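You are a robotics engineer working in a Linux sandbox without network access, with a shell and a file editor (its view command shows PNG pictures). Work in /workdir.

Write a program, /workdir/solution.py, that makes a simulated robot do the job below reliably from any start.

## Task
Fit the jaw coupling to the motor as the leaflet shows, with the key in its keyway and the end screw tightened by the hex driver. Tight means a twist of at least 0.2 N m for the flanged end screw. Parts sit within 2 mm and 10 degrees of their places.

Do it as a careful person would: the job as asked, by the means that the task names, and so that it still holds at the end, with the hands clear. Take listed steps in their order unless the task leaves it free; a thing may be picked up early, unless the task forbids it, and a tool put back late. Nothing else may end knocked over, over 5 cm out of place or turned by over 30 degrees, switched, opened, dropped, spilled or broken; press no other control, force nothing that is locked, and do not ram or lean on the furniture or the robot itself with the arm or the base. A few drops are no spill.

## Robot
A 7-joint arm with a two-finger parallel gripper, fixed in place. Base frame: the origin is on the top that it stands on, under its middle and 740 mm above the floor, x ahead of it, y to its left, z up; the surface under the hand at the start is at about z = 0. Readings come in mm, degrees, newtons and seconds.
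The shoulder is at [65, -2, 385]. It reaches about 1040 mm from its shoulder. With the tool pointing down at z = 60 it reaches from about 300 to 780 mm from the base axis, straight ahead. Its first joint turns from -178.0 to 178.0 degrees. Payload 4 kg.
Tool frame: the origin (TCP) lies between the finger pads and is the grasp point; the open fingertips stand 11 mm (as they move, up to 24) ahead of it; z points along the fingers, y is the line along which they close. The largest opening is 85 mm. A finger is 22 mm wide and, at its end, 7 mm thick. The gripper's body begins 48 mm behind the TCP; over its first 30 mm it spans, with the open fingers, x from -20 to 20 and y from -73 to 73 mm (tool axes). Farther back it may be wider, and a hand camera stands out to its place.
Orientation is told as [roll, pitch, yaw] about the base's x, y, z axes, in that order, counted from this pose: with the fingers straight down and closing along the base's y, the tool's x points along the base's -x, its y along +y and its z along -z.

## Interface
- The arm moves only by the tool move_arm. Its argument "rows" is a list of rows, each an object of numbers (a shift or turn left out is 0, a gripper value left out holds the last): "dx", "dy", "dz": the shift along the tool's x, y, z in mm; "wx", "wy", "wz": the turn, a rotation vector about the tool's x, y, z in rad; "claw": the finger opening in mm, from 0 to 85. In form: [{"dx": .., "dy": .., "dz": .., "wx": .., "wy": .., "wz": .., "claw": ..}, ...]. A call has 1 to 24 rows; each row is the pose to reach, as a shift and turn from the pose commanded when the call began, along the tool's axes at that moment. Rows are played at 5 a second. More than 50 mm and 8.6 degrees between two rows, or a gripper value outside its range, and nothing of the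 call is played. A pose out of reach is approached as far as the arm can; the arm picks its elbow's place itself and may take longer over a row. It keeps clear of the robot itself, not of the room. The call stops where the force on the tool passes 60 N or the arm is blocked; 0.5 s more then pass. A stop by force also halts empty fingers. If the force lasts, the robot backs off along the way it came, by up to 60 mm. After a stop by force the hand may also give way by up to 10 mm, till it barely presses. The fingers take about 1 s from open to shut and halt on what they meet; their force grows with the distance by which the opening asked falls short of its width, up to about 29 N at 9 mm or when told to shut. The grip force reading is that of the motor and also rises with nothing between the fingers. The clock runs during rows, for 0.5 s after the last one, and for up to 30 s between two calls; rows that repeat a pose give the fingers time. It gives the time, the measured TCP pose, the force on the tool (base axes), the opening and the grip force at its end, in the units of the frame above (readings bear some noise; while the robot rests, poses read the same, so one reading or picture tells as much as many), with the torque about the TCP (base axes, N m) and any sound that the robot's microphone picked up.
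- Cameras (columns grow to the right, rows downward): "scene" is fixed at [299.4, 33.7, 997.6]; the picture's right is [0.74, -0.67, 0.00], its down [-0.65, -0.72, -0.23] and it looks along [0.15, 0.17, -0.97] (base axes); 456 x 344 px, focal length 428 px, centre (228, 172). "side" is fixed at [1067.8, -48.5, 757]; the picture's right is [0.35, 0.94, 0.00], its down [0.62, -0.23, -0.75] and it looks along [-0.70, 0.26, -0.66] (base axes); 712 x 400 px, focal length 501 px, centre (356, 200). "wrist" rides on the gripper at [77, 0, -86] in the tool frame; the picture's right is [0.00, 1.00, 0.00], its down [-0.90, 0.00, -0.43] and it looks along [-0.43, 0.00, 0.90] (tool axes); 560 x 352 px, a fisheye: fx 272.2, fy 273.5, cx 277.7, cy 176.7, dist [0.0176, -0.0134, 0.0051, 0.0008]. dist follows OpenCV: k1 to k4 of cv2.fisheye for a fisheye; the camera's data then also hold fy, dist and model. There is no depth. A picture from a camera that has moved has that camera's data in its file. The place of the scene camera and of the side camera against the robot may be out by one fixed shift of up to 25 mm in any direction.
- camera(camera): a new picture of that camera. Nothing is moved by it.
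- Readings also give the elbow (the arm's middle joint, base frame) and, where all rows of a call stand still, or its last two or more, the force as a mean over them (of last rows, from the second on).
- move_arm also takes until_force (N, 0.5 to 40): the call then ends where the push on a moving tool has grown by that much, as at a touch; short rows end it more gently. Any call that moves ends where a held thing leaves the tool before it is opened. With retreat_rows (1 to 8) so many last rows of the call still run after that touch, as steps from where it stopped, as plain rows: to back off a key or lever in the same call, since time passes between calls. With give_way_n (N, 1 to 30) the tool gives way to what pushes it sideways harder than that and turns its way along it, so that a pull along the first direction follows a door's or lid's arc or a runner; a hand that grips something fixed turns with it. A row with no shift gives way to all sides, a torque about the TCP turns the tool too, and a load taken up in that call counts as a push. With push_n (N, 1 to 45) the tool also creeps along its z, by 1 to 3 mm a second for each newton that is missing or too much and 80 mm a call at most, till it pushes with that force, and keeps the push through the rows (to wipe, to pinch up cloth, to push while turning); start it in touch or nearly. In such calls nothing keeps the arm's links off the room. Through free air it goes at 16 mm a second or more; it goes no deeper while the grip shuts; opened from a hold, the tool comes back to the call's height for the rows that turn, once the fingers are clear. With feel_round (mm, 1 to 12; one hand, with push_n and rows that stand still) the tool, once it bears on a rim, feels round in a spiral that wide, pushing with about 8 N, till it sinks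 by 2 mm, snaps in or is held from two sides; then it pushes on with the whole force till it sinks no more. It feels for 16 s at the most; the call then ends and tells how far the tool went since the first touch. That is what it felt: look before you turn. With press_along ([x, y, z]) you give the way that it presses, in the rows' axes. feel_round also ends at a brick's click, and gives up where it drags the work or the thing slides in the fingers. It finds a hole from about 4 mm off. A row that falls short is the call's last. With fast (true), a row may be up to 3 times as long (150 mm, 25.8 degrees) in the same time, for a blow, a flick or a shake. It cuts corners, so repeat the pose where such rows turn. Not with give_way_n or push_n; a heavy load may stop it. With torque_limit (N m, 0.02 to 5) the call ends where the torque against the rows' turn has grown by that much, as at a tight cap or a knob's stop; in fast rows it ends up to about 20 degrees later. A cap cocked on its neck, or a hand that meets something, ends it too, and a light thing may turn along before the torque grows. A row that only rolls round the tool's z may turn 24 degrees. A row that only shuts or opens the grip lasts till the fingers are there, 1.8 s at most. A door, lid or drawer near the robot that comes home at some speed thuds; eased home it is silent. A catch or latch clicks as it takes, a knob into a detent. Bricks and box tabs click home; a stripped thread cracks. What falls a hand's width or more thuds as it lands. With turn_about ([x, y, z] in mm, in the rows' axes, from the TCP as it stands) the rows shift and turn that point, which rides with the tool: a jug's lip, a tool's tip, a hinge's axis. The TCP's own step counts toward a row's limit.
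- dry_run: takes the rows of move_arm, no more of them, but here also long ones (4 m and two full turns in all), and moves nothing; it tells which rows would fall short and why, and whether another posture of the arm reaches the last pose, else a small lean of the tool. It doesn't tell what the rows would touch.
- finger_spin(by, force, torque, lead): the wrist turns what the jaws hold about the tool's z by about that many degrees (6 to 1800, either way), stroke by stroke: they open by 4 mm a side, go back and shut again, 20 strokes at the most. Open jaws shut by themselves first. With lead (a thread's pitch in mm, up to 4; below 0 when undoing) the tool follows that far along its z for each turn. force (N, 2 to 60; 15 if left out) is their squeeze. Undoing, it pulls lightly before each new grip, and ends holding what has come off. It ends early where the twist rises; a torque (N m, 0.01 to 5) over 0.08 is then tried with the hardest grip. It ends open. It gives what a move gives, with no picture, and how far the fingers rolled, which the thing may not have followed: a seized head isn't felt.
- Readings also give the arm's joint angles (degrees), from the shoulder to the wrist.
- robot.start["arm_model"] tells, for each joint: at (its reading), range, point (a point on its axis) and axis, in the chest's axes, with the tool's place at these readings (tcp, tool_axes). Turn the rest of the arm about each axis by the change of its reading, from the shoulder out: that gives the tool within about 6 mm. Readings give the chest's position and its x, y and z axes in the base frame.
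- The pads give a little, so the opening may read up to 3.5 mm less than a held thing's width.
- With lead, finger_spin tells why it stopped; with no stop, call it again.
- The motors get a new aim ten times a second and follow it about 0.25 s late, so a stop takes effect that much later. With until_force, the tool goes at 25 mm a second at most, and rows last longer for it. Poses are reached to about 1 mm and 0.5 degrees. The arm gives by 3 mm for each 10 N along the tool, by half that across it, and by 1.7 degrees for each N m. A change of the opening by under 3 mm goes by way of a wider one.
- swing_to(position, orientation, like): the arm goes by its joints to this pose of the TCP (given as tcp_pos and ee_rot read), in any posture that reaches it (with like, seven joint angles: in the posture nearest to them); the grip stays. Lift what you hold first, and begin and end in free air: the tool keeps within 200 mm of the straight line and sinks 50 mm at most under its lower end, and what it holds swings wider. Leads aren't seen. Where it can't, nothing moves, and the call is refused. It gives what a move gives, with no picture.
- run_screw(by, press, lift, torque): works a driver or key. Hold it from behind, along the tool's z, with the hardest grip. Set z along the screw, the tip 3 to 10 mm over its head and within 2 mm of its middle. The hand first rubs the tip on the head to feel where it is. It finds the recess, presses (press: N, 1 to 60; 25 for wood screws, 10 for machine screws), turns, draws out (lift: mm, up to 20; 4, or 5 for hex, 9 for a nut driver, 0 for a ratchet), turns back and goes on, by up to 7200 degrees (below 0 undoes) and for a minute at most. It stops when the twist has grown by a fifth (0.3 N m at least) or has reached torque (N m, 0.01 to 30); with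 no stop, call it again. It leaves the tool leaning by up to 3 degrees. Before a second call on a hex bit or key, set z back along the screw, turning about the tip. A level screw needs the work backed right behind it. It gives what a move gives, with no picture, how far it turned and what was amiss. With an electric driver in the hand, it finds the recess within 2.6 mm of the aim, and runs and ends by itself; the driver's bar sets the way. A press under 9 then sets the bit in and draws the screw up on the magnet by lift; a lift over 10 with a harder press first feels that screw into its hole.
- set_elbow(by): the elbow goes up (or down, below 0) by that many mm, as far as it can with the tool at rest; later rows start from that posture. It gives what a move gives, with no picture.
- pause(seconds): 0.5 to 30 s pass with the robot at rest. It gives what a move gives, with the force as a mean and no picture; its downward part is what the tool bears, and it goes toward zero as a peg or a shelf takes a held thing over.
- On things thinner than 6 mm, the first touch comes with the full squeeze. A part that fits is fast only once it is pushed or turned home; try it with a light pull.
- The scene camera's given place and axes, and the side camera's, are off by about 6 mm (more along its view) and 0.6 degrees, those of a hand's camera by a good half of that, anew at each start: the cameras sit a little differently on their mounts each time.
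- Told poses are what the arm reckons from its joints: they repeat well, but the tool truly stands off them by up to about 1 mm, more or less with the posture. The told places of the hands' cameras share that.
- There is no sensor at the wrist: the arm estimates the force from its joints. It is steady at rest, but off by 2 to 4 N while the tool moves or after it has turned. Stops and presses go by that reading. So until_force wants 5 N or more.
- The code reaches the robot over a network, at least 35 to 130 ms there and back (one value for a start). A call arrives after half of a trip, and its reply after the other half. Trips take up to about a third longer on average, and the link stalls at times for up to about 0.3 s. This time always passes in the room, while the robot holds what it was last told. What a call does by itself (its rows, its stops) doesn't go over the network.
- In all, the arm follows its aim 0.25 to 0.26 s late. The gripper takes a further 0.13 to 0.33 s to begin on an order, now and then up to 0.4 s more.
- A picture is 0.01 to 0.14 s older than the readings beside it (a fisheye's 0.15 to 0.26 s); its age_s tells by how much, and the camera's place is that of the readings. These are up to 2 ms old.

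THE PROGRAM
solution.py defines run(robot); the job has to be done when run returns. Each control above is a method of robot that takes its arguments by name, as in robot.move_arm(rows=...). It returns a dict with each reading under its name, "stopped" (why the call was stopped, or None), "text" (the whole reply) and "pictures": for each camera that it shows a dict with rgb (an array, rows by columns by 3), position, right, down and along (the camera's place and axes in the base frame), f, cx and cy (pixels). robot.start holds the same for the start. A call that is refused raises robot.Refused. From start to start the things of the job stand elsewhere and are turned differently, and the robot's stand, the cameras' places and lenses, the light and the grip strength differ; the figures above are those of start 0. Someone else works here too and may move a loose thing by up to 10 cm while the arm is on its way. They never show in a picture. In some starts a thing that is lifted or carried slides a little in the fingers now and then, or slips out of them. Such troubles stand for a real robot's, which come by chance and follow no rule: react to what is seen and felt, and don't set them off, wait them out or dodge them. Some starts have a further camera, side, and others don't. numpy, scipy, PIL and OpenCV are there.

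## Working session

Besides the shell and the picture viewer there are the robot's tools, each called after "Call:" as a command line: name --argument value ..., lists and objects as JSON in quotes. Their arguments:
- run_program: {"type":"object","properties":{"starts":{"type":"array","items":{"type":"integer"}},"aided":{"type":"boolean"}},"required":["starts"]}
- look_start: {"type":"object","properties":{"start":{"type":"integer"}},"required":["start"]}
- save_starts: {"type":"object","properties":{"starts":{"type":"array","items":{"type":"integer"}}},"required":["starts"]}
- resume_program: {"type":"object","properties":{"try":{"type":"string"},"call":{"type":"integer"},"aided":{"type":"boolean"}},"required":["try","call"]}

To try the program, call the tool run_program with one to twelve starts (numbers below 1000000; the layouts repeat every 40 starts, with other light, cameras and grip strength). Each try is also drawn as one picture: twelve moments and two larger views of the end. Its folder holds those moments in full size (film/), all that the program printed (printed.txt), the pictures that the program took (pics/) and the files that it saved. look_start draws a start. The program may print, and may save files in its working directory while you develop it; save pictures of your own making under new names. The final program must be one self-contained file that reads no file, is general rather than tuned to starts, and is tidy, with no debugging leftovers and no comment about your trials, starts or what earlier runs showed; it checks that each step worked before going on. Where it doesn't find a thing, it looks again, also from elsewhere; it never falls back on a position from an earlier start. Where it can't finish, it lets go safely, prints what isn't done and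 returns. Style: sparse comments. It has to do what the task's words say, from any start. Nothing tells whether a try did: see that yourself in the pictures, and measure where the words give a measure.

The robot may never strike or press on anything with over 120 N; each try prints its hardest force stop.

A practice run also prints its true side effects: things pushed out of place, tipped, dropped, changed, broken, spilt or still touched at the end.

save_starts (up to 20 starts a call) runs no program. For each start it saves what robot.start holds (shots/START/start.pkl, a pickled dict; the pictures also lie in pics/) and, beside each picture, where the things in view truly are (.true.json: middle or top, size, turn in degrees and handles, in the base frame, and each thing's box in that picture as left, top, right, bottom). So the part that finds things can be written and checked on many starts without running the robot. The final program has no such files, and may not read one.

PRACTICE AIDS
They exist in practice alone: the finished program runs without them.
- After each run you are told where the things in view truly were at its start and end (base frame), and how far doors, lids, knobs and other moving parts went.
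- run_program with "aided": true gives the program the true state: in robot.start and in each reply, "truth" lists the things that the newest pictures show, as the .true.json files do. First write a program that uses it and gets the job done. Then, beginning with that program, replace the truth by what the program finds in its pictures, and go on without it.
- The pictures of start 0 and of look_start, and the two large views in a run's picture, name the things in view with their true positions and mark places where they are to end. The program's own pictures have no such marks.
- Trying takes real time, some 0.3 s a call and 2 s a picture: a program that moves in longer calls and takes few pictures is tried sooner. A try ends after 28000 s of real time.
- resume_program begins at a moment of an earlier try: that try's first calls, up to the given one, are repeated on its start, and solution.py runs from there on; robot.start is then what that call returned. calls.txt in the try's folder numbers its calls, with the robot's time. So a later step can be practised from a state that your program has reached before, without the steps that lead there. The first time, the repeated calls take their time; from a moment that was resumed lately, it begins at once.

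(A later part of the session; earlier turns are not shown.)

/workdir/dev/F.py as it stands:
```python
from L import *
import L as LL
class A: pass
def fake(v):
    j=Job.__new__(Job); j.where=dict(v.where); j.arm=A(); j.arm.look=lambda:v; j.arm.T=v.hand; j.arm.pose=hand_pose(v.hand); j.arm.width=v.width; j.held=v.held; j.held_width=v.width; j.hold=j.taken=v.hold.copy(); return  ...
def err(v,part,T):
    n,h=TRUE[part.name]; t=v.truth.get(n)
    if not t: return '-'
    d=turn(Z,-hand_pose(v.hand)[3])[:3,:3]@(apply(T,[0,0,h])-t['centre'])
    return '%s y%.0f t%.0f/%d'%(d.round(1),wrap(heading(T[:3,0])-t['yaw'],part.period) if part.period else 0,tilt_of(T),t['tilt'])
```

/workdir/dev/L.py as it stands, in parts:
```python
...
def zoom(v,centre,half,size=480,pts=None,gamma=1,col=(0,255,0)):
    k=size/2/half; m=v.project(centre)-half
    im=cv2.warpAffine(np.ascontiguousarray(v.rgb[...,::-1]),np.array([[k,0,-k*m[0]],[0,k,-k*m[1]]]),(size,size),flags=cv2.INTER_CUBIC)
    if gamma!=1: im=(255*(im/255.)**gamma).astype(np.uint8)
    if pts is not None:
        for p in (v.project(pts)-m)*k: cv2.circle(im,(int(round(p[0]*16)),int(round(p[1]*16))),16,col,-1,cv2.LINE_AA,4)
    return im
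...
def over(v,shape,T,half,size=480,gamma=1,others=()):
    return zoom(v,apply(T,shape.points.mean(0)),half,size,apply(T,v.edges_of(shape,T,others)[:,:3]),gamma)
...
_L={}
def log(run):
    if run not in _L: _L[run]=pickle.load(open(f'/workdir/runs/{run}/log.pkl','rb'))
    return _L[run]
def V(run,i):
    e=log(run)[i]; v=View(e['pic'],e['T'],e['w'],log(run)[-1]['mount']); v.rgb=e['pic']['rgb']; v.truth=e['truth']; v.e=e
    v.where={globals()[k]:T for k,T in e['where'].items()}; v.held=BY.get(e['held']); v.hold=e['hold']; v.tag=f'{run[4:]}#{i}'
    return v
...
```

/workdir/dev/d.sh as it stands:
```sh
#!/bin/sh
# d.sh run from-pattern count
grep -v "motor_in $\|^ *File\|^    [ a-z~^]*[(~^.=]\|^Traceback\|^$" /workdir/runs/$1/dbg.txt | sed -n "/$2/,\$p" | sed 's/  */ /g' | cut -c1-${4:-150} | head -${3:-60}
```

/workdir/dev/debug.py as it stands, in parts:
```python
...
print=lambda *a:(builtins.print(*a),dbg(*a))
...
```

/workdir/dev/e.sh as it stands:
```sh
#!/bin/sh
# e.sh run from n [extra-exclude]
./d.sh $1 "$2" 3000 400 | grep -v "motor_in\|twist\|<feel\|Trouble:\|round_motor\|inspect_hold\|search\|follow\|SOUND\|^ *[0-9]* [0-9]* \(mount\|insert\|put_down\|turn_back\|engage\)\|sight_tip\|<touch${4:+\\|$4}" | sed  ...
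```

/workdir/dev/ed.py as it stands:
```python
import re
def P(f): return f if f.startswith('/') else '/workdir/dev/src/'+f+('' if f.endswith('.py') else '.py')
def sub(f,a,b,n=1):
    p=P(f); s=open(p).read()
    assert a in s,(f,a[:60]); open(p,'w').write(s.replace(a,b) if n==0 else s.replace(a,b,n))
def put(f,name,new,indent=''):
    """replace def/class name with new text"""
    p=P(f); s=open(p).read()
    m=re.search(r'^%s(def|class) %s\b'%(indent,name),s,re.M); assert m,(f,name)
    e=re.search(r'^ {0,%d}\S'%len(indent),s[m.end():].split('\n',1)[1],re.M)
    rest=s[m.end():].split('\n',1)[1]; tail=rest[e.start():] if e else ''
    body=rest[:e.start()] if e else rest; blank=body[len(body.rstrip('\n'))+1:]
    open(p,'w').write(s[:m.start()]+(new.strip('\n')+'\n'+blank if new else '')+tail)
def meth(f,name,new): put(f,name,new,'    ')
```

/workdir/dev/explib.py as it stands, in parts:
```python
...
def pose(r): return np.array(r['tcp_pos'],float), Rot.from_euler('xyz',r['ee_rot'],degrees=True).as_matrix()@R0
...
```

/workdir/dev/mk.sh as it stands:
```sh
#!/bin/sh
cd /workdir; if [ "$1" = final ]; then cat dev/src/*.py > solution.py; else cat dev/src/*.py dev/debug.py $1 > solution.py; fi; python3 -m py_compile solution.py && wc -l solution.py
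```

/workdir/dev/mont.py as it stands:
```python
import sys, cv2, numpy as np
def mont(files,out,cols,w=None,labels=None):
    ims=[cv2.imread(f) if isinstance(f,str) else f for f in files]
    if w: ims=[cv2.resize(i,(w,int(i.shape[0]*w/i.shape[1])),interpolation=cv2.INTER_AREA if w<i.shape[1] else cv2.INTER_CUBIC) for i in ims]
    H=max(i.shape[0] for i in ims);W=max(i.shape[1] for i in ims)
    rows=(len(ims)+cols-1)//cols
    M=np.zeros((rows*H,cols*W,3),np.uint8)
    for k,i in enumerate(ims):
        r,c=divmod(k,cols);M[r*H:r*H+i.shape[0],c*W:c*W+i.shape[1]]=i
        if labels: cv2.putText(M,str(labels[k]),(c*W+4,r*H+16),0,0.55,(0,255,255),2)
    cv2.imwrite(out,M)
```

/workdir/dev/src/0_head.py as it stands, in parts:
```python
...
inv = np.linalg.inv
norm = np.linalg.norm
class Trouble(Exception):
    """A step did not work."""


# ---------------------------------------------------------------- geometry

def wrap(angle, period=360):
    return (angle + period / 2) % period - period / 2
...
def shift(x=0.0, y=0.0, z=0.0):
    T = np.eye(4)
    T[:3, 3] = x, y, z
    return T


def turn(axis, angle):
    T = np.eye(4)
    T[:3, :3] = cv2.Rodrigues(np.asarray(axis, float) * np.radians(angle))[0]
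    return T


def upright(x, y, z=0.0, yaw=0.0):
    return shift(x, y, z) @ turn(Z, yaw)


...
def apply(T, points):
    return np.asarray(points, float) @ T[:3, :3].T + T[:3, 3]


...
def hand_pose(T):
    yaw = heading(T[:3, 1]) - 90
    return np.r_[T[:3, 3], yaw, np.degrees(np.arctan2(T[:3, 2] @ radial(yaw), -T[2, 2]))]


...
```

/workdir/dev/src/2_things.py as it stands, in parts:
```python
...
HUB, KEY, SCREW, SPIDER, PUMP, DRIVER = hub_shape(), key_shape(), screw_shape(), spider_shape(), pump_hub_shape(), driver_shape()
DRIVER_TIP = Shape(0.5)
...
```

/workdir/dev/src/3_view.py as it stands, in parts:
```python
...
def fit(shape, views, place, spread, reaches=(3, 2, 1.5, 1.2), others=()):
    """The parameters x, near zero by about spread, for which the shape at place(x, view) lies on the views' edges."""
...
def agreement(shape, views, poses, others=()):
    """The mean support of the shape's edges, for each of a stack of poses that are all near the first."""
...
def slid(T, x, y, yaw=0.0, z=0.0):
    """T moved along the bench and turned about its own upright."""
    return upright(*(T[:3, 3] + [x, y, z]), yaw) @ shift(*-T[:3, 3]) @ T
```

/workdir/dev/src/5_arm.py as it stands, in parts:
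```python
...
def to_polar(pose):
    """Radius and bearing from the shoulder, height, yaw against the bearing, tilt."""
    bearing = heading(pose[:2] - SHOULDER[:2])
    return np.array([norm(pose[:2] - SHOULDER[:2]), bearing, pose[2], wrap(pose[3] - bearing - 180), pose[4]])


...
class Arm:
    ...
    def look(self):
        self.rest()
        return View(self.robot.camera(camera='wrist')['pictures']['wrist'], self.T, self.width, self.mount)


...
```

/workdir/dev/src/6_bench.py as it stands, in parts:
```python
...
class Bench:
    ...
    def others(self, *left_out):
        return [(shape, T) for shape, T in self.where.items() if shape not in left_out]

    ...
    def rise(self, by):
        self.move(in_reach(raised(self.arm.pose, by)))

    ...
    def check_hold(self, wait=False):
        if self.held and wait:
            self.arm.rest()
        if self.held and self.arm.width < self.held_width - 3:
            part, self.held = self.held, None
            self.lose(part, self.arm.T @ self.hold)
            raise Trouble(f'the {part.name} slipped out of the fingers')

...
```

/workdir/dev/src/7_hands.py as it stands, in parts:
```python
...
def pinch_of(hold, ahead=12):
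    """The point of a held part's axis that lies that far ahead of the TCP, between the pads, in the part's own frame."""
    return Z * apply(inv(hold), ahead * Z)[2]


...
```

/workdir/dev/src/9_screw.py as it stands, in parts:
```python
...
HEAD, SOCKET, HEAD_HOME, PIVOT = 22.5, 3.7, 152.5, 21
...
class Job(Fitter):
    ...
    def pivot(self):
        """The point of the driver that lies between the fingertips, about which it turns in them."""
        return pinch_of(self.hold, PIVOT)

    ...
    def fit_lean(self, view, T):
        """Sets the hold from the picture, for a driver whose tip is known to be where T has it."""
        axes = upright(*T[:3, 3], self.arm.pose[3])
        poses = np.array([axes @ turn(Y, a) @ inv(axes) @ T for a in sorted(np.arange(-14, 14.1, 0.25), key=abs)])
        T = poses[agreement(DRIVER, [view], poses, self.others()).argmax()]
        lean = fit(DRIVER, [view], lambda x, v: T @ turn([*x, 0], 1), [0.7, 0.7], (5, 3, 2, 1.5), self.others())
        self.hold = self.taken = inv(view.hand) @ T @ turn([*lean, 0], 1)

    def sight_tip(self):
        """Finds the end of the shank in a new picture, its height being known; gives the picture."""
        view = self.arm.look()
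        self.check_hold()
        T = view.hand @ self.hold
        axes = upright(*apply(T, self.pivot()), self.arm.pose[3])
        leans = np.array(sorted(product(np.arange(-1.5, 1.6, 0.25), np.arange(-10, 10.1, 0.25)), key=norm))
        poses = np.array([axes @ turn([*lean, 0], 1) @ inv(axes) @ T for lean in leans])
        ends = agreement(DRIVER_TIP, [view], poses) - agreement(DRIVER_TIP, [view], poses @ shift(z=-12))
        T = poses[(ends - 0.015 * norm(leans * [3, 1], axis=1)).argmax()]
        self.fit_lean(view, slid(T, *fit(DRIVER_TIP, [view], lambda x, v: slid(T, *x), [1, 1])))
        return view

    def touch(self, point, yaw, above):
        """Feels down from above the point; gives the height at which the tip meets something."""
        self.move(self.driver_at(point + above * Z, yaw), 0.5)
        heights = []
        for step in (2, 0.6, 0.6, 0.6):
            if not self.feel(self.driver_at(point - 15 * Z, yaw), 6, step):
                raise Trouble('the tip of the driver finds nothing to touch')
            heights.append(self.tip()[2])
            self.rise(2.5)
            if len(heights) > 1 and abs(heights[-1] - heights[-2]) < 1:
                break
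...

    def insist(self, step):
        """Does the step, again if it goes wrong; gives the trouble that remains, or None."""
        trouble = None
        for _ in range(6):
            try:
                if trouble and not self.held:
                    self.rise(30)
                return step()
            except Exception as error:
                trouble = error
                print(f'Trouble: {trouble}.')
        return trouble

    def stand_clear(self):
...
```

```bash
cd /workdir/dev && awk '$1>=736 && $1<=799' ../runs/038_start30/dbg.txt | sed 's/  */ /g' | grep -v motor_in | cut -c1-130 | tail -22; python3 - <<'E'
from P import *
r='038_start30'
for k,e in enumerate(log(r)):
    if 640<e['call']<905 and 'put_back' in e['ctx'][0]:
        t=e['truth']; print(k,e['call'],to_polar(hand_pose(e['T'])).round(),[(t[n]['centre'],t[n]['yaw'],t[n]['tilt']) for n in ('parts block','hex driver') if n in t],e['where']['STAND'][:2,3].round(1))
E
```

```text
 736 1003 <grip True polar [746. 8. 120. 6. -10.] w 23.1/39
 743 1009 <sight_tip #91 hold [-10.66 -1.02 115.95] err[-17.4 -1.1 26.5] yaw0 tilt 9/1
 748 1016 <feel True left [ 0.37 0. 43.8 ] foot 40.8 F [ 0.1 -0.2 0.1]
 750 1020 <feel True left [-0.03 -0.1 43.9 ] foot 40.9 F [0.8 0.3 0.2]
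 751 1021 <touch 40.9 for 12.0
 754 1023 <sight_tip #92 hold [-20.76 -0.74 143.03] err[-7.6 -0.7 0.9] yaw0 tilt 4/10
 763 1035 <feel True left [ 0.86 0.49 16.13] foot 17.2 F [ 0.7 -0.5 0.1]
 764 1037 <feel True left [ 0.56 0.19 15.43] foot 16.5 F [ 1.1 -0.1 0.4]
 765 1038 <feel True left [ 0.16 -0.41 14.03] foot 15.0 F [0.7 0.1 1.3]
 775 1052 <feel True left [ 1.16 0.35 13.03] foot 13.9 F [ 1.3 -1.5 0. ]
 776 1054 <feel True left [ 0.36 -0.05 12.33] foot 13.3 F [0.8 0.3 0.2]
 777 1055 <feel True left [0.56 0.15 9.63] foot 10.7 F [1. 0.3 0.2]
 784 1062 <feel True left [ 0.86 0.63 33.23] foot 34.2 F [0.8 0. 0.5]
 793 1074 <feel True left [0.8 0.19 3.43] foot 4.5 F [0. 0.9 1.8]
 798 1078 <follow #93 False err[-10.3 -3.6 0. ] yaw0 tilt 0/2
 798 1078 TROUBLE in put_back the driver has not stayed in its stand
 798 1078 Trouble: the driver has not stayed in its stand.
 799 1079 put_back
 799 1079 search hex driver
71 646 [730.   8. 193. 131.  14.] [([750.0, 127.0, 17.0], -18.0, 0), ([791.0, 100.0, 143.0], -145.0, 1)] [802.3 112. ]
72 649 [732.   8. 194. 132.  14.] [([750.0, 127.0, 17.0], -18.0, 0), ([792.0, 98.0, 143.0], -144.0, 0)] [802.3 112. ]
73 658 [731.   8. 160. 132.  14.] [([750.0, 127.0, 17.0], -18.0, 0), ([791.0, 97.0, 110.0], -144.0, 1)] [802.3 112. ]
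74 674 [693.   8. 159. -79.  12.] [([750.0, 127.0, 17.0], -18.0, 0), ([802.0, 109.0, 71.0], -148.0, 2)] [802.3 112. ]
75 678 [643.   8. 158.  -0.  12.] [([750.0, 127.0, 17.0], -18.0, 0), ([802.0, 109.0, 71.0], -148.0, 2)] [802.3 112. ]
76 682 [694.   9. 158.  79.  12.] [([750.0, 127.0, 17.0], -18.0, 0), ([802.0, 109.0, 71.0], -148.0, 2)] [802.3 112. ]
77 686 [746.   8. 240.   7. -10.] [([750.0, 127.0, 17.0], -18.0, 0), ([802.0, 109.0, 71.0], -148.0, 2)] [802.3 112. ]
78 689 [744.   8. 180.   6. -10.] [([750.0, 127.0, 17.0], -18.0, 0), ([802.0, 109.0, 71.0], -148.0, 2)] [802.3 112. ]
79 693 [694.   8. 159. -79.  12.] [([750.0, 127.0, 17.0], -18.0, 0), ([802.0, 109.0, 71.0], -148.0, 2)] [802.3 112. ]
80 697 [643.   8. 158.  -0.  12.] [([750.0, 127.0, 17.0], -18.0, 0), ([802.0, 109.0, 71.0], -148.0, 2)] [802.3 112. ]
81 701 [693.   9. 159.  79.  12.] [([750.0, 127.0, 17.0], -18.0, 0), ([802.0, 109.0, 71.0], -148.0, 2)] [802.3 112. ]
82 705 [746.   8. 239.   7. -10.] [([750.0, 127.0, 17.0], -18.0, 0), ([802.0, 109.0, 71.0], -148.0, 2)] [802.3 112. ]
83 708 [744.   8. 179.   6. -10.] [([750.0, 127.0, 17.0], -18.0, 0), ([802.0, 109.0, 71.0], -148.0, 2)] [802.3 112. ]
84 712 [694.   8. 159. -79.  12.] [([750.0, 127.0, 17.0], -18.0, 0), ([802.0, 109.0, 71.0], -148.0, 2)] [802.3 112. ]
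85 716 [643.   8. 158.  -0.  12.] [([750.0, 127.0, 17.0], -18.0, 0), ([802.0, 109.0, 71.0], -148.0, 2)] [802.3 112. ]
86 720 [693.   9. 159.  80.  12.] [([750.0, 127.0, 17.0], -18.0, 0), ([802.0, 109.0, 71.0], -148.0, 2)] [802.3 112. ]
87 724 [746.   8. 240.   6. -10.] [([750.0, 127.0, 17.0], -18.0, 0), ([802.0, 109.0, 71.0], -148.0, 2)] [802.3 112. ]
88 727 [745.   8. 179.   7. -10.] [([750.0, 127.0, 17.0], -18.0, 0), ([802.0, 109.0, 71.0], -148.0, 2)] [802.3 112. ]
89 731 [744.   8. 120.   7. -10.] [([750.0, 127.0, 17.0], -18.0, 0), ([802.0, 109.0, 71.0], -148.0, 2)] [802.3 112. ]
90 740 [747.  10. 194.   0. -10.] [([749.0, 127.0, 17.0], -18.0, 0), ([799.0, 129.0, 117.0], -155.0, 1)] [802.3 112. ]
91 743 [747.  10. 194.   0. -10.] [([749.0, 127.0, 17.0], -18.0, 0), ([799.0, 128.0, 117.0], -155.0, 1)] [802.3 112. ]
92 754 [722.  10. 185.   0. -19.] [([749.0, 127.0, 17.0], -18.0, 0), ([787.0, 125.0, 109.0], -155.0, 10)] [802.3 112. ]
93 798 [732.   8. 213.   1. -15.] [([742.0, 124.0, 17.0], -20.0, 0), ([792.0, 105.0, 71.0], -156.0, 2)] [802.3 112. ]
94 803 [692.   8. 158. -79.  12.] [([742.0, 124.0, 17.0], -20.0, 0), ([792.0, 105.0, 71.0], -156.0, 2)] [802.3 112. ]
95 807 [644.   8. 158.  -0.  12.] [([742.0, 124.0, 17.0], -20.0, 0), ([792.0, 105.0, 71.0], -156.0, 2)] [802.3 112. ]
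96 811 [693.   9. 158.  79.  12.] [([742.0, 124.0, 17.0], -20.0, 0), ([792.0, 105.0, 71.0], -156.0, 2)] [802.3 112. ]
97 815 [734.   8. 240.   7. -10.] [([742.0, 124.0, 17.0], -20.0, 0), ([792.0, 105.0, 71.0], -156.0, 2)] [793.8 106.5]
98 818 [734.   8. 179.   7. -10.] [([742.0, 124.0, 17.0], -20.0, 0), ([792.0, 105.0, 71.0], -156.0, 2)] [793.8 106.5]
99 823 [734.   8. 119.   7. -10.] [([742.0, 124.0, 17.0], -20.0, 0), ([792.0, 105.0, 71.0], -156.0, 2)] [793.8 106.5]
100 832 [737.  10. 192.   1. -10.] [([741.0, 124.0, 17.0], -20.0, 0), ([793.0, 123.0, 118.0], -155.0, 0)] [793.8 106.5]
101 835 [738.  10. 192.   1. -10.] [([741.0, 124.0, 17.0], -20.0, 0), ([794.0, 122.0, 118.0], -155.0, 0)] [793.8 106.5]
102 846 [712.  10. 182.   1. -19.] [([741.0, 124.0, 17.0], -20.0, 0), ([780.0, 120.0, 109.0], -155.0, 9)] [793.8 106.5]
103 891 [721.   8. 210.   2. -16.] [([735.0, 123.0, 17.0], -21.0, 0), ([784.0, 103.0, 71.0], -156.0, 2)] [793.8 106.5]
104 896 [693.   8. 159. -79.  12.] [([735.0, 123.0, 17.0], -21.0, 0), ([784.0, 103.0, 71.0], -156.0, 2)] [793.8 106.5]
105 900 [644.   8. 158.   0.  12.] [([735.0, 123.0, 17.0], -21.0, 0), ([784.0, 103.0, 71.0], -156.0, 2)] [793.8 106.5]
106 904 [693.   9. 158.  79.  12.] [([735.0, 123.0, 17.0], -21.0, 0), ([784.0, 103.0, 71.0], -156.0, 2)] [793.8 106.5]
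```

```bash
cd /workdir/dev && cat > t20.py <<'E'
from P import *
def slide_of(view,hold):
    T=view.hand@hold; axes=upright(*apply(T,pinch_of(hold,PIVOT)),hand_pose(view.hand)[3])
    grid=np.array(list(product(range(0,34),sorted(np.arange(-10,10.1,0.5),key=abs))))
    poses=np.array([axes@turn(Y,a)@inv(axes)@T@shift(z=-s) for s,a in grid])
    ends=agreement(DRIVER_TIP,[view],poses)-agreement(DRIVER_TIP,[view],poses@shift(z=-12))
    ag=agreement(DRIVER,[view],poses)
    out=[]
    for k in (1,3):
        sc=ends+k*ag-0.002*k*grid[:,0]-0.005*abs(grid[:,1]); out.append(grid[sc.argmax()])
    return out
def one(r):
    out=[]
    for k,e in enumerate(log(r)):
        if e['ctx'] and e['ctx'][-1].startswith('sight_tip') and 'hex driver' in e['truth']:
            v=V(r,k); true=apply(v.hand@v.hold,67*Z)[2]-e['truth']['hex driver']['centre'][2]
            a,b=slide_of(v,v.hold); out.append((r[4:],k,round(true,1),a,b))
    _L.clear(); return out
import L; _L=L._L
if __name__=='__main__':
    from multiprocessing import Pool
    rs=[p.split('/')[-2] for p in sorted(glob.glob('/workdir/runs/03[68]_*/log.pkl'))]
    R=sum(Pool(2).map(one,rs),[])
    for j in (3,4):
        d=np.array([x[j][0]-max(x[2],0) for x in R]); print(len(R),np.percentile(d,[0,5,50,95,100]))
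    for x in R:
        if x[2]>3 or abs(x[3][0]-max(x[2],0))>4 or abs(x[4][0]-max(x[2],0))>4: print(*x)
E
timeout 550 python3 -u t20.py
```

```text
164 [-2.   -1.58 -0.3   3.55 31.  ]
164 [-3.2  -1.6  -0.3   3.25 11.1 ]
start14 71 4.6 [5. 0.] [5. 0.]
start14 75 3.8 [2. 1.] [2. 1.]
start14 77 5.3 [ 5.  -0.5] [ 5.  -0.5]
start14 82 -0.1 [31.  -4.5] [3. 1.]
start17 64 0.9 [11. -3.] [12. -3.]
start19 59 6.8 [ 5.  -0.5] [ 5.  -0.5]
start19 61 4.9 [ 4.  -0.5] [ 3.  -0.5]
start24 56 3.6 [2.  0.5] [2.  0.5]
start24 58 3.8 [ 2. -1.] [ 2. -1.]
start24 60 3.7 [3. 0.] [2. 0.]
start24 62 -4.4 [ 5.  -2.5] [ 5.  -2.5]
start24 63 1.1 [6.  0.5] [5.  0.5]
start16 95 5.6 [7. 1.] [7. 1.]
start16 97 4.3 [4.  0.5] [4.  0.5]
start16 100 5.2 [4.  0.5] [4.  0.5]
start27 62 3.7 [2. 0.] [2. 0.]
start27 68 4.4 [3.  0.5] [3.  0.5]
start29 64 -5.0 [ 9. -3.] [ 8. -3.]
start29 65 -0.1 [5.  0.5] [5. 1.]
start30 59 5.7 [5. 0.] [5. 0.]
start30 61 5.3 [4. 0.] [4. 0.]
start30 91 27.2 [26.   0.5] [24.  1.]
start30 101 25.7 [29.  1.] [29.  1.]
start31 80 7.1 [25. -3.] [ 7.  -0.5]
start34 63 -2.9 [ 1.  -0.5] [11.  -2.5]
```

```bash
cd /workdir/dev && python3 - <<'E'
from ed import *
meth('9_screw','sight_tip','''    def sight_tip(self):
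        """Finds the end of the shank in a new picture, its height being known unless it has slid far; gives the picture."""
        view = self.arm.look()
        self.check_hold()
        T = view.hand @ self.hold
        axes = upright(*apply(T, self.pivot()), self.arm.pose[3])

        def leaning(T, leans):
            poses = np.array([axes @ turn([*lean, 0], 1) @ inv(axes) @ T for lean in leans])
            ends = agreement(DRIVER_TIP, [view], poses) - agreement(DRIVER_TIP, [view], poses @ shift(z=-12))
            return poses, ends - 0.015 * norm(leans * [3, 1], axis=1)

        def likelihood(slide):
            poses, ends = leaning(T @ shift(z=-slide), leans[leans[:, 0] == 0])
            return (ends + 3 * agreement(DRIVER, [view], poses)).max() - 0.006 * slide

        leans = np.array(sorted(product(np.arange(-1.5, 1.6, 0.25), np.arange(-10, 10.1, 0.25)), key=norm))
        slide = max(range(35), key=likelihood)
        poses, ends = leaning(T @ shift(z=-slide * (slide > 14)), leans)
        T = poses[ends.argmax()]
        self.fit_lean(view, slid(T, *fit(DRIVER_TIP, [view], lambda x, v: slid(T, *x), [1, 1])))
        return view
''')
meth('9_screw','insist','''    def insist(self, step):
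        """Does the step, again if it goes wrong; gives the trouble that remains, or None."""
        troubles = []
        while len(troubles) < 14 and sum(not isinstance(trouble, Slip) for trouble in troubles) < 6:
            try:
                if troubles and not self.held:
                    self.rise(30)
                return step()
            except Exception as trouble:
                troubles.append(trouble)
                print(f'Trouble: {trouble}.')
        return troubles[-1]
''')
sub('0_head','''    """A step did not work."""
''','''    """A step did not work."""


class Slip(Trouble):
    """What the hand held has left it."""
''')
sub('6_bench',"raise Trouble(f'the {part.name} slipped out","raise Slip(f'the {part.name} slipped out")
E
cat > t20.py <<'E'
from P import *
import L; _L=L._L
def one(r):
    out=[]
    for k,e in enumerate(log(r)):
        if e['ctx'] and e['ctx'][-1].startswith('sight_tip') and 'hex driver' in e['truth']:
            v=V(r,k); j=Job.__new__(Job); j.arm=A(); j.arm.look=lambda:v; j.arm.pose=hand_pose(v.hand); j.check_hold=lambda:0; j.where=v.where; j.hold=v.hold
            j.sight_tip(); d=apply(v.hand@j.hold,67*Z)-e['truth']['hex driver']['centre']; d=turn(Z,-j.arm.pose[3])[:3,:3]@d
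            out.append((r[4:],k,d.round(1),round(apply(inv(v.hold)@j.hold,0*Z)[2],1)))
    _L.clear(); return out
if __name__=='__main__':
    from multiprocessing import Pool
    rs=[p.split('/')[-2] for p in sorted(glob.glob('/workdir/runs/03[68]_*/log.pkl'))]
    R=sum(Pool(2).map(one,rs),[]); print(len(R))
    for x in R:
        if abs(x[3])>8 or abs(x[2][0])>3.5: print(*x)
E
timeout 550 python3 -u t20.py
```

```text
164
start24 62 [ 3.7 -0.7 -4.4] 0.0
start16 93 [-12.7   0.8  -1.6] 0.0
start16 100 [-4.2 -1.1  5.2] 0.0
start30 91 [-0.7 -1.2  2.2] -25.0
start30 92 [-7.6 -0.7  0.9] 0.0
start30 101 [ 2.2 -0.9 -3.3] -29.0
start30 102 [-5.7 -0.6  0.3] 0.0
```

```bash
cd /workdir/dev && python3 - <<'E'
from P import *
r='038_start16'; print([(k,log(r)[k]['call']) for k in (92,93,94,95)])
E
awk '$1>=505 && $1<=560' ../runs/038_start16/dbg.txt | sed 's/  */ /g' | grep -v "motor_in\|twist\|<feel" | cut -c1-130 | head -16
```

```text
[(92, 503), (93, 509), (94, 520), (95, 551)]
 505 602 <grip True polar [363. 30. 120. 1. -0.] w 23.2/39
 506 603 engage 141.84
 509 608 <sight_tip #93 hold [ -1.27 -0.49 115.58] err[-12.7 0.8 -1.6] yaw0 tilt 13/0
 517 623 <touch 116.9 for 116.1
 520 625 <sight_tip #94 hold [ -1.07 0.1 116.39] err[1.5 0.9 0.9] yaw0 tilt 13/13
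 527 634 <touch 162.1 for 158.2
 532 640 <enter True head [571.67 205.32 162.11] tip [571.78 205.6 158.51]
 535 645 turn_back
 548 665 <enter False head [572.61 206.12 162.01] tip [573.51 206.21 168.51]
 548 665 engage 315.40
 551 669 <sight_tip #95 hold [ 1.97 -0.38 116.32] err[-3.5 -0.9 5.7] yaw0 tilt 1/0
 559 681 <touch 122.4 for 116.1
```

```bash
cd /workdir/dev && python3 - <<'E'
from ed import *
sub('9_screw','''        T = poses[agreement(DRIVER, [view], poses, self.others()).argmax()]
''','''        off_pads = np.array([abs(apply(hold, pinch_of(hold, PIVOT))[0]) for hold in inv(view.hand) @ poses])
        T = poses[(agreement(DRIVER, [view], poses, self.others()) - 0.02 * (off_pads - 6).clip(0)).argmax()]
''')
E
timeout 550 python3 -u t20.py; python3 - <<'E'
from P import *
v=V('038_start16',93); T=v.hand@v.hold
cv2.imwrite('/tmp/a.png',np.hstack([zoom(v,apply(T,40*Z),90,400),over(v,DRIVER,T,90,400)]))
E
grep -h "<regrip" ../runs/03[68]_*/dbg.txt | sed 's/  */ /g' | cut -d' ' -f4- | cut -c1-100 | awk '{print}' | head -30
```

```text
164
start24 62 [ 3.7 -0.7 -4.4] 0.0
start16 100 [-4.2 -1.1  5.2] 0.0
start30 91 [-0.7 -1.2  2.2] -25.0
start30 101 [ 2.2 -0.9 -3.3] -29.0
<regrip tilt 0.5 hold [ 2.04 -0.48 115.51] err[-0.8 -0.1 0.7] yaw0 tilt 0/0
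<regrip tilt -0.7 hold [ -1.84 0.8 113.53] err[1.2 0.4 1. ] yaw0 tilt 0/1
<regrip tilt 17.7 hold [ 25.04 0.55 108.45] err[3. 0.3 0.9] yaw0 tilt 0/2
<regrip tilt -0.9 hold [ -2.77 -0.48 114.26] err[ 2.6 -0.4 1.2] yaw0 tilt 0/0
<regrip tilt 21.5 hold [ 33.9 -1.2 107.23] err[ 2.4 -0.5 0.9] yaw0 tilt 1/1
<regrip tilt -0.6 hold [ 0.02 0.12 113.86] err[ 1. -0.3 1.1] yaw0 tilt 0/0
<regrip tilt 0.4 hold [ 1.86 -0.29 119.61] err[-0.8 0.4 1.2] yaw0 tilt 1/1
<regrip tilt 22.5 hold [ 38.36 0.09 112.28] err[1.9 0.4 0.6] yaw0 tilt 0/1
<regrip tilt 0.4 hold [ 0.45 -0.43 113.29] err[ 1. -0.7 0.8] yaw0 tilt 0/0
<regrip tilt 27.1 hold [ 39.74 -0.47 102.9 ] err[ 2. -0.7 0.6] yaw0 tilt 0/1
<regrip tilt -0.8 hold [ -1.02 -0.19 115.04] err[ 0.4 -0.3 1. ] yaw0 tilt 0/0
<regrip tilt 12.2 hold [ 19.38 0.52 115.13] err[ 0.5 -0.3 1. ] yaw0 tilt 0/1
<regrip tilt -0.1 hold [ 1. -0.97 122.6 ] err[-0.3 -0.2 1.4] yaw0 tilt 0/1
<regrip tilt -1.3 hold [ -2.09 -1.05 122.26] err[ 1.4 -0.4 1.9] yaw0 tilt 0/1
<regrip tilt 0.3 hold [ 1.2 -0.38 114.31] err[-0.9 0. 0.8] yaw0 tilt 1/0
<regrip tilt 14.6 hold [ 23.82 0.11 112.54] err[ 1.2 -0.3 0.8] yaw0 tilt 0/1
<regrip tilt -0.4 hold [ -0.12 -0.29 114.16] err[ 0.9 -0.3 0.6] yaw0 tilt 0/1
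<regrip tilt 1.4 hold [ 1.09 0.57 118.9 ] err[-1.7 1.1 0.7] yaw0 tilt 0/1
<regrip tilt 14.6 hold [ 18.63 -0.14 115.24] err[2.3 0.3 1. ] yaw0 tilt 0/1
<regrip tilt -0.0 hold [ -0.3 0.11 114.42] err[0.7 1. 1. ] yaw0 tilt 0/0
<regrip tilt 7.3 hold [ 15.04 1.17 118.53] err[0.2 0.1 1. ] yaw0 tilt 0/1
<regrip tilt -0.5 hold [ -0.14 1.24 113.82] err[0.1 0.7 1. ] yaw0 tilt 1/0
<regrip tilt 11.6 hold [ 17.97 0.27 111.07] err[0.2 0.7 0.8] yaw0 tilt 0/0
<regrip tilt 0.3 hold [ 0.83 -0.53 114.15] err[ 0.1 -0.8 0.9] yaw0 tilt 0/0
<regrip tilt 11.2 hold [ 18.62 0.26 111.24] err[ 0.8 -1.1 0.9] yaw0 tilt 0/1
```

View /tmp/a.png

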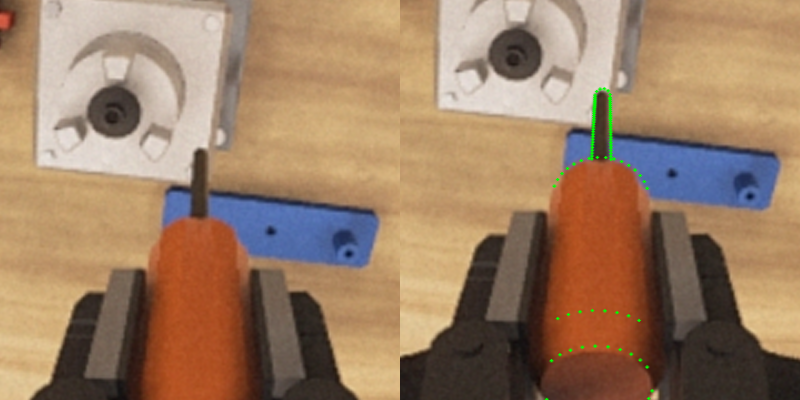

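```bash
cd /workdir/dev && ./mk.sh && cp -r src src_038
```

```text
1973 solution.py
```

Call:
run_program --starts '[21,25,15,5,6,8,13,39,16,30,38,33]' --aided true

```text
start 21: the program ran to its end; ended at 1624 s after 1191 calls; force stops 0; side effects: none; picture: runs/039_start21/film.png
truly, at the start (base frame, mm): motor hub middle [685.0, 332.0, 20.0], turned -123.0 degrees; shaft key middle [413.0, 210.0, 12.0], turned -73.0 degrees; coupling spider middle [756.0, 254.0, 8.0], turned -110.0 degrees; pump hub middle [658.0, 99.0, 20.0], turned -11.0 degrees; flanged end screw middle [371.0, 137.0, 11.0], turned 35.0 degrees; hex driver middle [433.0, 1.0, 71.0], turned -107.0 degrees; parts block middle [450.0, 54.0, 17.0], turned -107.0 degrees
truly, at the end (base frame, mm): motor hub middle [573.0, 205.0, 139.0], turned -134.0 degrees; shaft key middle [566.0, 211.0, 131.0], turned -135.0 degrees; coupling spider middle [573.0, 205.0, 152.0], turned -135.0 degrees; pump hub middle [573.0, 205.0, 165.0], turned -16.0 degrees; flanged end screw middle [573.0, 205.0, 141.0], turned -172.0 degrees; hex driver middle [433.0, 2.0, 71.0], turned -70.0 degrees; parts block middle [450.0, 54.0, 17.0], turned -107.0 degrees; leaflet middle [754.0, -92.0, 133.0], turned -147.0 degrees
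Trouble: the motor hub slipped out of the fingers.
Trouble: the end screw slipped out of the fingers.
Trouble: the end screw slipped out of the fingers.
Trouble: the end screw slipped out of the fingers.
Trouble: the pump hub slipped out of the fingers.
Trouble: the pump hub slipped out of the fingers.
The coupling is fitted and the end screw is tight.

start 25: the program ran to its end; ended at 793 s after 588 calls; force stops 0; side effects: none; picture: runs/039_start25/film.png
truly, at the start (base frame, mm): motor hub middle [661.0, 347.0, 20.0], turned 171.0 degrees; shaft key middle [537.0, 93.0, 12.0], turned 94.0 degrees; coupling spider middle [502.0, 18.0, 8.0], turned -132.0 degrees; pump hub middle [730.0, 243.0, 20.0], turned 46.0 degrees; flanged end screw middle [434.0, -33.0, 11.0], turned -156.0 degrees; lid middle [530.0, -431.0, 153.0], turned -120.0 degrees; hex driver middle [355.0, 73.0, 71.0], turned -125.0 degrees; penetrating oil can middle [530.0, -431.0, 81.0], turned -120.0 degrees
truly, at the end (base frame, mm): motor hub middle [572.0, 205.0, 139.0], turned -135.0 degrees; shaft key middle [566.0, 212.0, 131.0], turned -137.0 degrees; coupling spider middle [573.0, 205.0, 152.0], turned -134.0 degrees; pump hub middle [574.0, 205.0, 165.0], turned -14.0 degrees; flanged end screw middle [573.0, 205.0, 141.0], turned -136.0 degrees; hex driver middle [355.0, 73.0, 71.0], turned -103.0 degrees; parts block middle [386.0, 117.0, 17.0], turned -125.0 degrees; leaflet middle [842.0, 22.0, 133.0], turned -143.0 degrees
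The coupling is fitted and the end screw is tight.

start 15: the program ran to its end; ended at 2581 s after 2134 calls; force stops 0; side effects: none; picture: runs/039_start15/film.png
truly, at the start (base frame, mm): motor hub middle [824.0, 3.0, 20.0], turned 73.0 degrees; shaft key middle [526.0, 169.0, 12.0], turned 20.0 degrees; coupling spider middle [585.0, -114.0, 8.0], turned -158.0 degrees; pump hub middle [582.0, 158.0, 20.0], turned -177.0 degrees; flanged end screw middle [330.0, 151.0, 11.0], turned -149.0 degrees
truly, at the end (base frame, mm): motor hub middle [500.0, 40.0, 139.0], turned -168.0 degrees; shaft key middle [520.0, 252.0, 3.0], turned -68.0 degrees; coupling spider middle [585.0, -114.0, 8.0], turned -158.0 degrees; pump hub middle [582.0, 158.0, 20.0], turned -177.0 degrees; flanged end screw middle [330.0, 151.0, 11.0], turned -149.0 degrees; hex driver middle [231.0, -42.0, 71.0], turned 157.0 degrees
Trouble: the key does not go into its place.
Trouble: the key could not be picked up.
Trouble: the key could not be picked up.
Trouble: the key could not be picked up.
Trouble: the key slipped out of the fingers.
Trouble: the key could not be picked up.
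Trouble: the key slipped out of the fingers.
Trouble: the key slipped out of the fingers.
Trouble: the key slipped out of the fingers.
Trouble: the key slipped out of the fingers.
Trouble: the key could not be picked up.
Not done: put the key in its keyway; put in the end screw; tighten the end screw; put the driver back in its stand; fit the spider; fit the pump hub.

start 5: the program ran to its end; ended at 1194 s after 931 calls; force stops 0; side effects: none; picture: runs/039_start5/film.png
truly, at the start (base frame, mm): motor hub middle [351.0, 155.0, 20.0], turned 168.0 degrees; shaft key middle [604.0, -54.0, 12.0], turned 110.0 degrees; coupling spider middle [731.0, 97.0, 8.0], turned -142.0 degrees; pump hub middle [654.0, 249.0, 20.0], turned 78.0 degrees; flanged end screw middle [473.0, -100.0, 11.0], turned -153.0 degrees
truly, at the end (base frame, mm): motor hub middle [466.0, 99.0, 139.0], turned -137.0 degrees; shaft key middle [460.0, 105.0, 131.0], turned 46.0 degrees; coupling spider middle [467.0, 99.0, 152.0], turned -136.0 degrees; pump hub middle [467.0, 99.0, 165.0], turned 105.0 degrees; flanged end screw middle [467.0, 99.0, 141.0], turned -61.0 degrees; hex driver middle [186.0, -29.0, 71.0], turned -150.0 degrees; leaflet middle [641.0, -198.0, 133.0], turned -133.0 degrees; parts block middle [241.0, -22.0, 17.0], turned -173.0 degrees
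Trouble: the pump hub slipped out of the fingers.
The coupling is fitted and the end screw is tight.

start 6: the program ran to its end; ended at 1046 s after 742 calls; force stops 0; side effects: none; picture: runs/039_start6/film.png
truly, at the start (base frame, mm): motor hub middle [650.0, 153.0, 20.0], turned -20.0 degrees; shaft key middle [369.0, 177.0, 12.0], turned -119.0 degrees; coupling spider middle [394.0, 226.0, 8.0], turned -140.0 degrees; pump hub middle [544.0, 406.0, 20.0], turned 100.0 degrees; flanged end screw middle [462.0, 152.0, 11.0], turned -168.0 degrees; hex driver middle [314.0, 37.0, 71.0], turned -149.0 degrees
truly, at the end (base frame, mm): motor hub middle [538.0, 240.0, 139.0], turned -135.0 degrees; shaft key middle [531.0, 247.0, 131.0], turned -135.0 degrees; coupling spider middle [538.0, 241.0, 152.0], turned 165.0 degrees; pump hub middle [538.0, 241.0, 165.0], turned 105.0 degrees; flanged end screw middle [537.0, 240.0, 141.0], turned -72.0 degrees; hex driver middle [315.0, 37.0, 71.0], turned 49.0 degrees; leaflet middle [794.0, 28.0, 133.0], turned -129.0 degrees; parts block middle [361.0, 66.0, 17.0], turned -149.0 degrees
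Trouble: the end screw stops short of its seat.
The coupling is fitted and the end screw is tight.

start 8: the program ran to its end; ended at 313 s after 264 calls; force stops 0; side effects: wc key is still touched; picture: runs/039_start8/film.png
truly, at the start (base frame, mm): motor hub middle [338.0, 281.0, 20.0], turned 106.0 degrees; shaft key middle [590.0, -182.0, 3.0], turned 12.0 degrees; coupling spider middle [378.0, 54.0, 8.0], turned 167.0 degrees; pump hub middle [547.0, 28.0, 20.0], turned 0.0 degrees; flanged end screw middle [513.0, -275.0, 11.0], turned 167.0 degrees; hex driver middle [696.0, -173.0, 71.0], turned -15.0 degrees; parts block middle [643.0, -158.0, 17.0], turned -15.0 degrees
truly, at the end (base frame, mm): motor hub middle [467.0, -99.0, 139.0], turned -44.0 degrees; shaft key middle [601.0, -208.0, 439.0], turned 138.0 degrees; coupling spider middle [378.0, 54.0, 8.0], turned 167.0 degrees; pump hub middle [547.0, 28.0, 20.0], turned 0.0 degrees; flanged end screw middle [513.0, -275.0, 11.0], turned 167.0 degrees; hex driver middle [696.0, -173.0, 71.0], turned -15.0 degrees
Trouble: the way is blocked.
Trouble: the way is blocked.
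Trouble: the way is blocked.
Trouble: the way is blocked.
Trouble: the arm does not get to its goal.
Trouble: the arm does not get to its goal.
Trouble: the arm does not get to its goal.
Trouble: the arm does not get to its goal.
Trouble: the arm does not get to its goal.
Trouble: the arm does not get to its goal.
Trouble: the arm does not get to its goal.
Trouble: the arm does not get to its goal.
Not done: put the key in its keyway; put in the end screw; tighten the end screw; put the driver back in its stand; fit the spider; fit the pump hub.

start 13: the program ran to its end; ended at 960 s after 712 calls; force stops 0; side effects: none; picture: runs/039_start13/film.png
truly, at the start (base frame, mm): motor hub middle [577.0, 293.0, 20.0], turned 118.0 degrees; shaft key middle [555.0, -21.0, 12.0], turned 76.0 degrees; coupling spider middle [723.0, 330.0, 8.0], turned 175.0 degrees; pump hub middle [693.0, 183.0, 20.0], turned -61.0 degrees; flanged end screw middle [412.0, 18.0, 11.0], turned -144.0 degrees; leaflet middle [647.0, -181.0, 133.0], turned -124.0 degrees; lid middle [460.0, -502.0, 153.0], turned -120.0 degrees; penetrating oil can middle [460.0, -502.0, 81.0], turned -120.0 degrees; hex driver middle [262.0, 45.0, 71.0], turned -140.0 degrees
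truly, at the end (base frame, mm): motor hub middle [502.0, 135.0, 139.0], turned -134.0 degrees; shaft key middle [495.0, 141.0, 131.0], turned 134.0 degrees; coupling spider middle [502.0, 135.0, 152.0], turned 165.0 degrees; pump hub middle [503.0, 135.0, 165.0], turned -15.0 degrees; flanged end screw middle [502.0, 134.0, 141.0], turned -134.0 degrees; hex driver middle [263.0, 45.0, 71.0], turned -82.0 degrees; parts block middle [305.0, 81.0, 17.0], turned -140.0 degrees; leaflet middle [647.0, -181.0, 133.0], turned -124.0 degrees
The coupling is fitted and the end screw is tight.

start 39: the program ran to its end; ended at 1247 s after 985 calls; force stops 0; side effects: none; picture: runs/039_start39/film.png
truly, at the start (base frame, mm): motor hub middle [493.0, 372.0, 20.0], turned 147.0 degrees; shaft key middle [516.0, 71.0, 3.0], turned -44.0 degrees; coupling spider middle [757.0, 363.0, 8.0], turned 171.0 degrees; pump hub middle [727.0, 234.0, 20.0], turned -76.0 degrees; flanged end screw middle [411.0, 195.0, 11.0], turned -159.0 degrees; hex driver middle [417.0, -51.0, 71.0], turned -126.0 degrees
truly, at the end (base frame, mm): motor hub middle [538.0, 241.0, 139.0], turned -134.0 degrees; shaft key middle [531.0, 247.0, 131.0], turned -45.0 degrees; coupling spider middle [538.0, 241.0, 152.0], turned 165.0 degrees; pump hub middle [538.0, 241.0, 165.0], turned -14.0 degrees; flanged end screw middle [537.0, 240.0, 141.0], turned 141.0 degrees; leaflet middle [689.0, -35.0, 133.0], turned -138.0 degrees; hex driver middle [416.0, -51.0, 71.0], turned -134.0 degrees; parts block middle [449.0, -6.0, 17.0], turned -126.0 degrees
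Trouble: the hex driver slipped out of the fingers.
Trouble: the hex driver slipped out of the fingers.
Trouble: the end screw stops short of its seat.
Trouble: the pump hub slipped out of the fingers.
The coupling is fitted and the end screw is tight.

start 16: the program ran to its end; ended at 1016 s after 786 calls; force stops 0; side effects: none; picture: runs/039_start16/film.png
truly, at the start (base frame, mm): motor hub middle [620.0, 374.0, 20.0], turned -23.0 degrees; shaft key middle [442.0, 130.0, 12.0], turned 58.0 degrees; coupling spider middle [667.0, 279.0, 8.0], turned -76.0 degrees; pump hub middle [781.0, 250.0, 20.0], turned 146.0 degrees; flanged end screw middle [583.0, -14.0, 11.0], turned -151.0 degrees; hex driver middle [377.0, 179.0, 71.0], turned -135.0 degrees; parts block middle [416.0, 218.0, 17.0], turned -135.0 degrees
truly, at the end (base frame, mm): motor hub middle [572.0, 205.0, 139.0], turned -135.0 degrees; coupling spider middle [573.0, 205.0, 152.0], turned -75.0 degrees; pump hub middle [574.0, 204.0, 165.0], turned 105.0 degrees; flanged end screw middle [573.0, 205.0, 141.0], turned -135.0 degrees; hex driver middle [377.0, 179.0, 71.0], turned 84.0 degrees; parts block middle [416.0, 218.0, 17.0], turned -135.0 degrees; leaflet middle [803.0, -69.0, 133.0], turned -149.0 degrees
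The coupling is fitted and the end screw is tight.

start 30: the program ran to its end; ended at 1371 s after 1015 calls; force stops 0; side effects: none; picture: runs/039_start30/film.png
truly, at the start (base frame, mm): motor hub middle [390.0, -10.0, 20.0], turned -73.0 degrees; shaft key middle [698.0, -137.0, 12.0], turned -36.0 degrees; coupling spider middle [474.0, -190.0, 8.0], turned 21.0 degrees; pump hub middle [380.0, 123.0, 20.0], turned 77.0 degrees; flanged end screw middle [712.0, -26.0, 11.0], turned -173.0 degrees; leaflet middle [609.0, 355.0, 133.0], turned -13.0 degrees
truly, at the end (base frame, mm): motor hub middle [550.0, 10.0, 139.0], turned -1.0 degrees; shaft key middle [550.0, 1.0, 131.0], turned -1.0 degrees; coupling spider middle [550.0, 10.0, 152.0], turned 60.0 degrees; pump hub middle [551.0, 10.0, 165.0], turned 1.0 degrees; flanged end screw middle [550.0, 10.0, 141.0], turned -58.0 degrees; hex driver middle [801.0, 112.0, 71.0], turned -102.0 degrees; parts block middle [749.0, 128.0, 17.0], turned -18.0 degrees; leaflet middle [609.0, 355.0, 133.0], turned -13.0 degrees
Trouble: the end screw slipped out of the fingers.
Trouble: the way is blocked.
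Trouble: the way is blocked.
Trouble: the end screw slipped out of the fingers.
Trouble: the end screw slipped out of the fingers.
Trouble: the end screw stops short of its seat.
Trouble: the pump hub slipped out of the fingers.
The coupling is fitted and the end screw is tight.

start 38: the program ran to its end; ended at 928 s after 662 calls; force stops 0; side effects: none; picture: runs/039_start38/film.png
truly, at the start (base frame, mm): motor hub middle [412.0, 214.0, 20.0], turned 88.0 degrees; shaft key middle [495.0, 157.0, 12.0], turned 110.0 degrees; coupling spider middle [626.0, 331.0, 8.0], turned -46.0 degrees; pump hub middle [545.0, 66.0, 20.0], turned 17.0 degrees; flanged end screw middle [382.0, 84.0, 11.0], turned -35.0 degrees
truly, at the end (base frame, mm): motor hub middle [573.0, 205.0, 139.0], turned -134.0 degrees; shaft key middle [566.0, 211.0, 131.0], turned 136.0 degrees; coupling spider middle [573.0, 205.0, 152.0], turned -76.0 degrees; pump hub middle [573.0, 205.0, 165.0], turned -16.0 degrees; flanged end screw middle [573.0, 205.0, 141.0], turned -18.0 degrees; leaflet middle [724.0, -68.0, 133.0], turned -150.0 degrees; hex driver middle [342.0, 0.0, 71.0], turned 34.0 degrees; parts block middle [380.0, 39.0, 17.0], turned -135.0 degrees
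The coupling is fitted and the end screw is tight.

start 33: the program ran to its end; ended at 2802 s after 2293 calls; force stops 0; side effects: none; picture: runs/039_start33/film.png
truly, at the start (base frame, mm): motor hub middle [655.0, 373.0, 20.0], turned 103.0 degrees; coupling spider middle [641.0, 69.0, 8.0], turned 173.0 degrees; pump hub middle [687.0, 288.0, 20.0], turned -135.0 degrees; flanged end screw middle [476.0, 86.0, 11.0], turned 7.0 degrees; hex driver middle [292.0, 2.0, 71.0], turned -131.0 degrees
truly, at the end (base frame, mm): motor hub middle [538.0, 170.0, 139.0], turned -135.0 degrees; shaft key middle [587.0, -71.0, 3.0], turned -2.0 degrees; coupling spider middle [641.0, 69.0, 8.0], turned 173.0 degrees; pump hub middle [687.0, 288.0, 20.0], turned -135.0 degrees; flanged end screw middle [476.0, 86.0, 11.0], turned 7.0 degrees; leaflet middle [796.0, -60.0, 133.0], turned -124.0 degrees; hex driver middle [292.0, 2.0, 71.0], turned -131.0 degrees; parts block middle [328.0, 44.0, 17.0], turned -131.0 degrees; lid middle [495.0, -467.0, 153.0], turned -120.0 degrees
Trouble: the key slipped out of the fingers.
Trouble: the key slipped out of the fingers.
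Trouble: the key slipped out of the fingers.
Trouble: the key could not be picked up.
Trouble: the key could not be picked up.
Trouble: the key slipped out of the fingers.
Trouble: the key could not be picked up.
Trouble: the key slipped out of the fingers.
Trouble: the key could not be picked up.
Trouble: the key slipped out of the fingers.
Trouble: the key slipped out of the fingers.
Trouble: the key could not be picked up.
Trouble: the key could not be picked up.
Not done: put the key in its keyway; put in the end screw; tighten the end screw; put the driver back in its stand; fit the spider; fit the pump hub.
```

```bash
cd /workdir/dev; ./e.sh 039_start8 "mount key" 22 "" 170; echo; ./e.sh 039_start33 "mount key" 36
```

```text
131 set_aside key 
132 <odd_grasp(np.float64(24.523248455950892), np.float64(31.523248455950892), np.float64(7.191986485596784))
151 <grip True polar[562. -19. 26. -81. 0.]w 23.5/31
153 lay_down
160 TROUBLE in put_down the way is blocked
164 lay_down
174 TROUBLE in put_down the way is blocked
180 lay_down
191 TROUBLE in put_down the way is blocked
199 lay_down
210 TROUBLE in put_down the way is blocked
217 TROUBLE in mount the arm does not get to its goal
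223 TROUBLE in mount the arm does not get to its goal
223 lay_down
229 TROUBLE in lay_down the arm does not get to its goal
229 lay_down
237 TROUBLE in lay_down the arm does not get to its goal
237 lay_down
242 TROUBLE in lay_down the arm does not get to its goal
242 lay_down
249 TROUBLE in lay_down the arm does not get to its goal
249 lay_down

146 <grip True polar[463. -3. 42. -19. -0.]w 6.1/22
150 STOP move_arm stopped in row 14: the held thing left the tool;[533.6, 166.9, 221.8][1.7, 0.6, 0.5]0.0
151 TROUBLE in insert the key slipped out of the fingers
164 <examine #34 True -
164 set_aside key 
183 <grip True polar[475. 4. 26. 3. -45.]w 5.8/22
186 STOP move_arm stopped in row 4: the held thing left the tool;[533.5, 30.7, 109.4][0.3, -1.4, 0.2]0.0
187 TROUBLE in put_down the key slipped out of the fingers
200 <examine #40 True err[1.6 0.3 0.1]yaw-11 tilt 90/90
200 set_aside key 
217 <grip True polar[521. -8. 27. -78. -45.]w 6.1/22
224 STOP move_arm stopped in row 9: the held thing left the tool;[520.0, -11.2, 34.9][0.8, -0.2, -0.1]0.0
224 TROUBLE in feel the key slipped out of the fingers
237 <examine #47 True err[0.3 0.2 0.2]yaw-1 tilt 90/90
237 set_aside key 
253 <grip True polar[420. -2. 26. 4. 0.]w 6.1/22
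263 set_aside key 
280 <grip False polar[432. -8. 86. 39. -45.]w 22.1/22
292 <examine #57 True err[-0.3 -0.6 0.1]yaw-0 tilt 90/90
292 set_aside key 
313 <grip False polar[434. -8. 87. 39. -45.]w 22.1/22
325 <examine #63 True err[0.1 0.3 0.1]yaw-0 tilt 90/90
325 set_aside key 
346 <grip False polar[437. -8. 87. 38. -45.]w 22.1/22
358 <examine #69 True err[0.1 0. 0.2]yaw0 tilt 90/90
358 set_aside key 
376 <grip False polar[440. -8. 87. 40. -45.]w 22.1/22
388 <examine #75 True err[0.2 -0.5 0.2]yaw-0 tilt 90/90
388 set_aside key 
402 <grip False polar[440. -7. 86. 38. -45.]w 22.1/22
414 <examine #81 True err[0.6 -0.2 0.4]yaw-0 tilt 90/90
414 set_aside key 
430 <grip True polar[461. -6. 26. 37. -0.]w 6.1/22
441 set_aside key 
457 <grip False polar[472. -11. 87. 12. -45.]w 22.1/22
469 <examine #91 True err[0.2 -0.1 0.2]yaw-0 tilt 90/90
```

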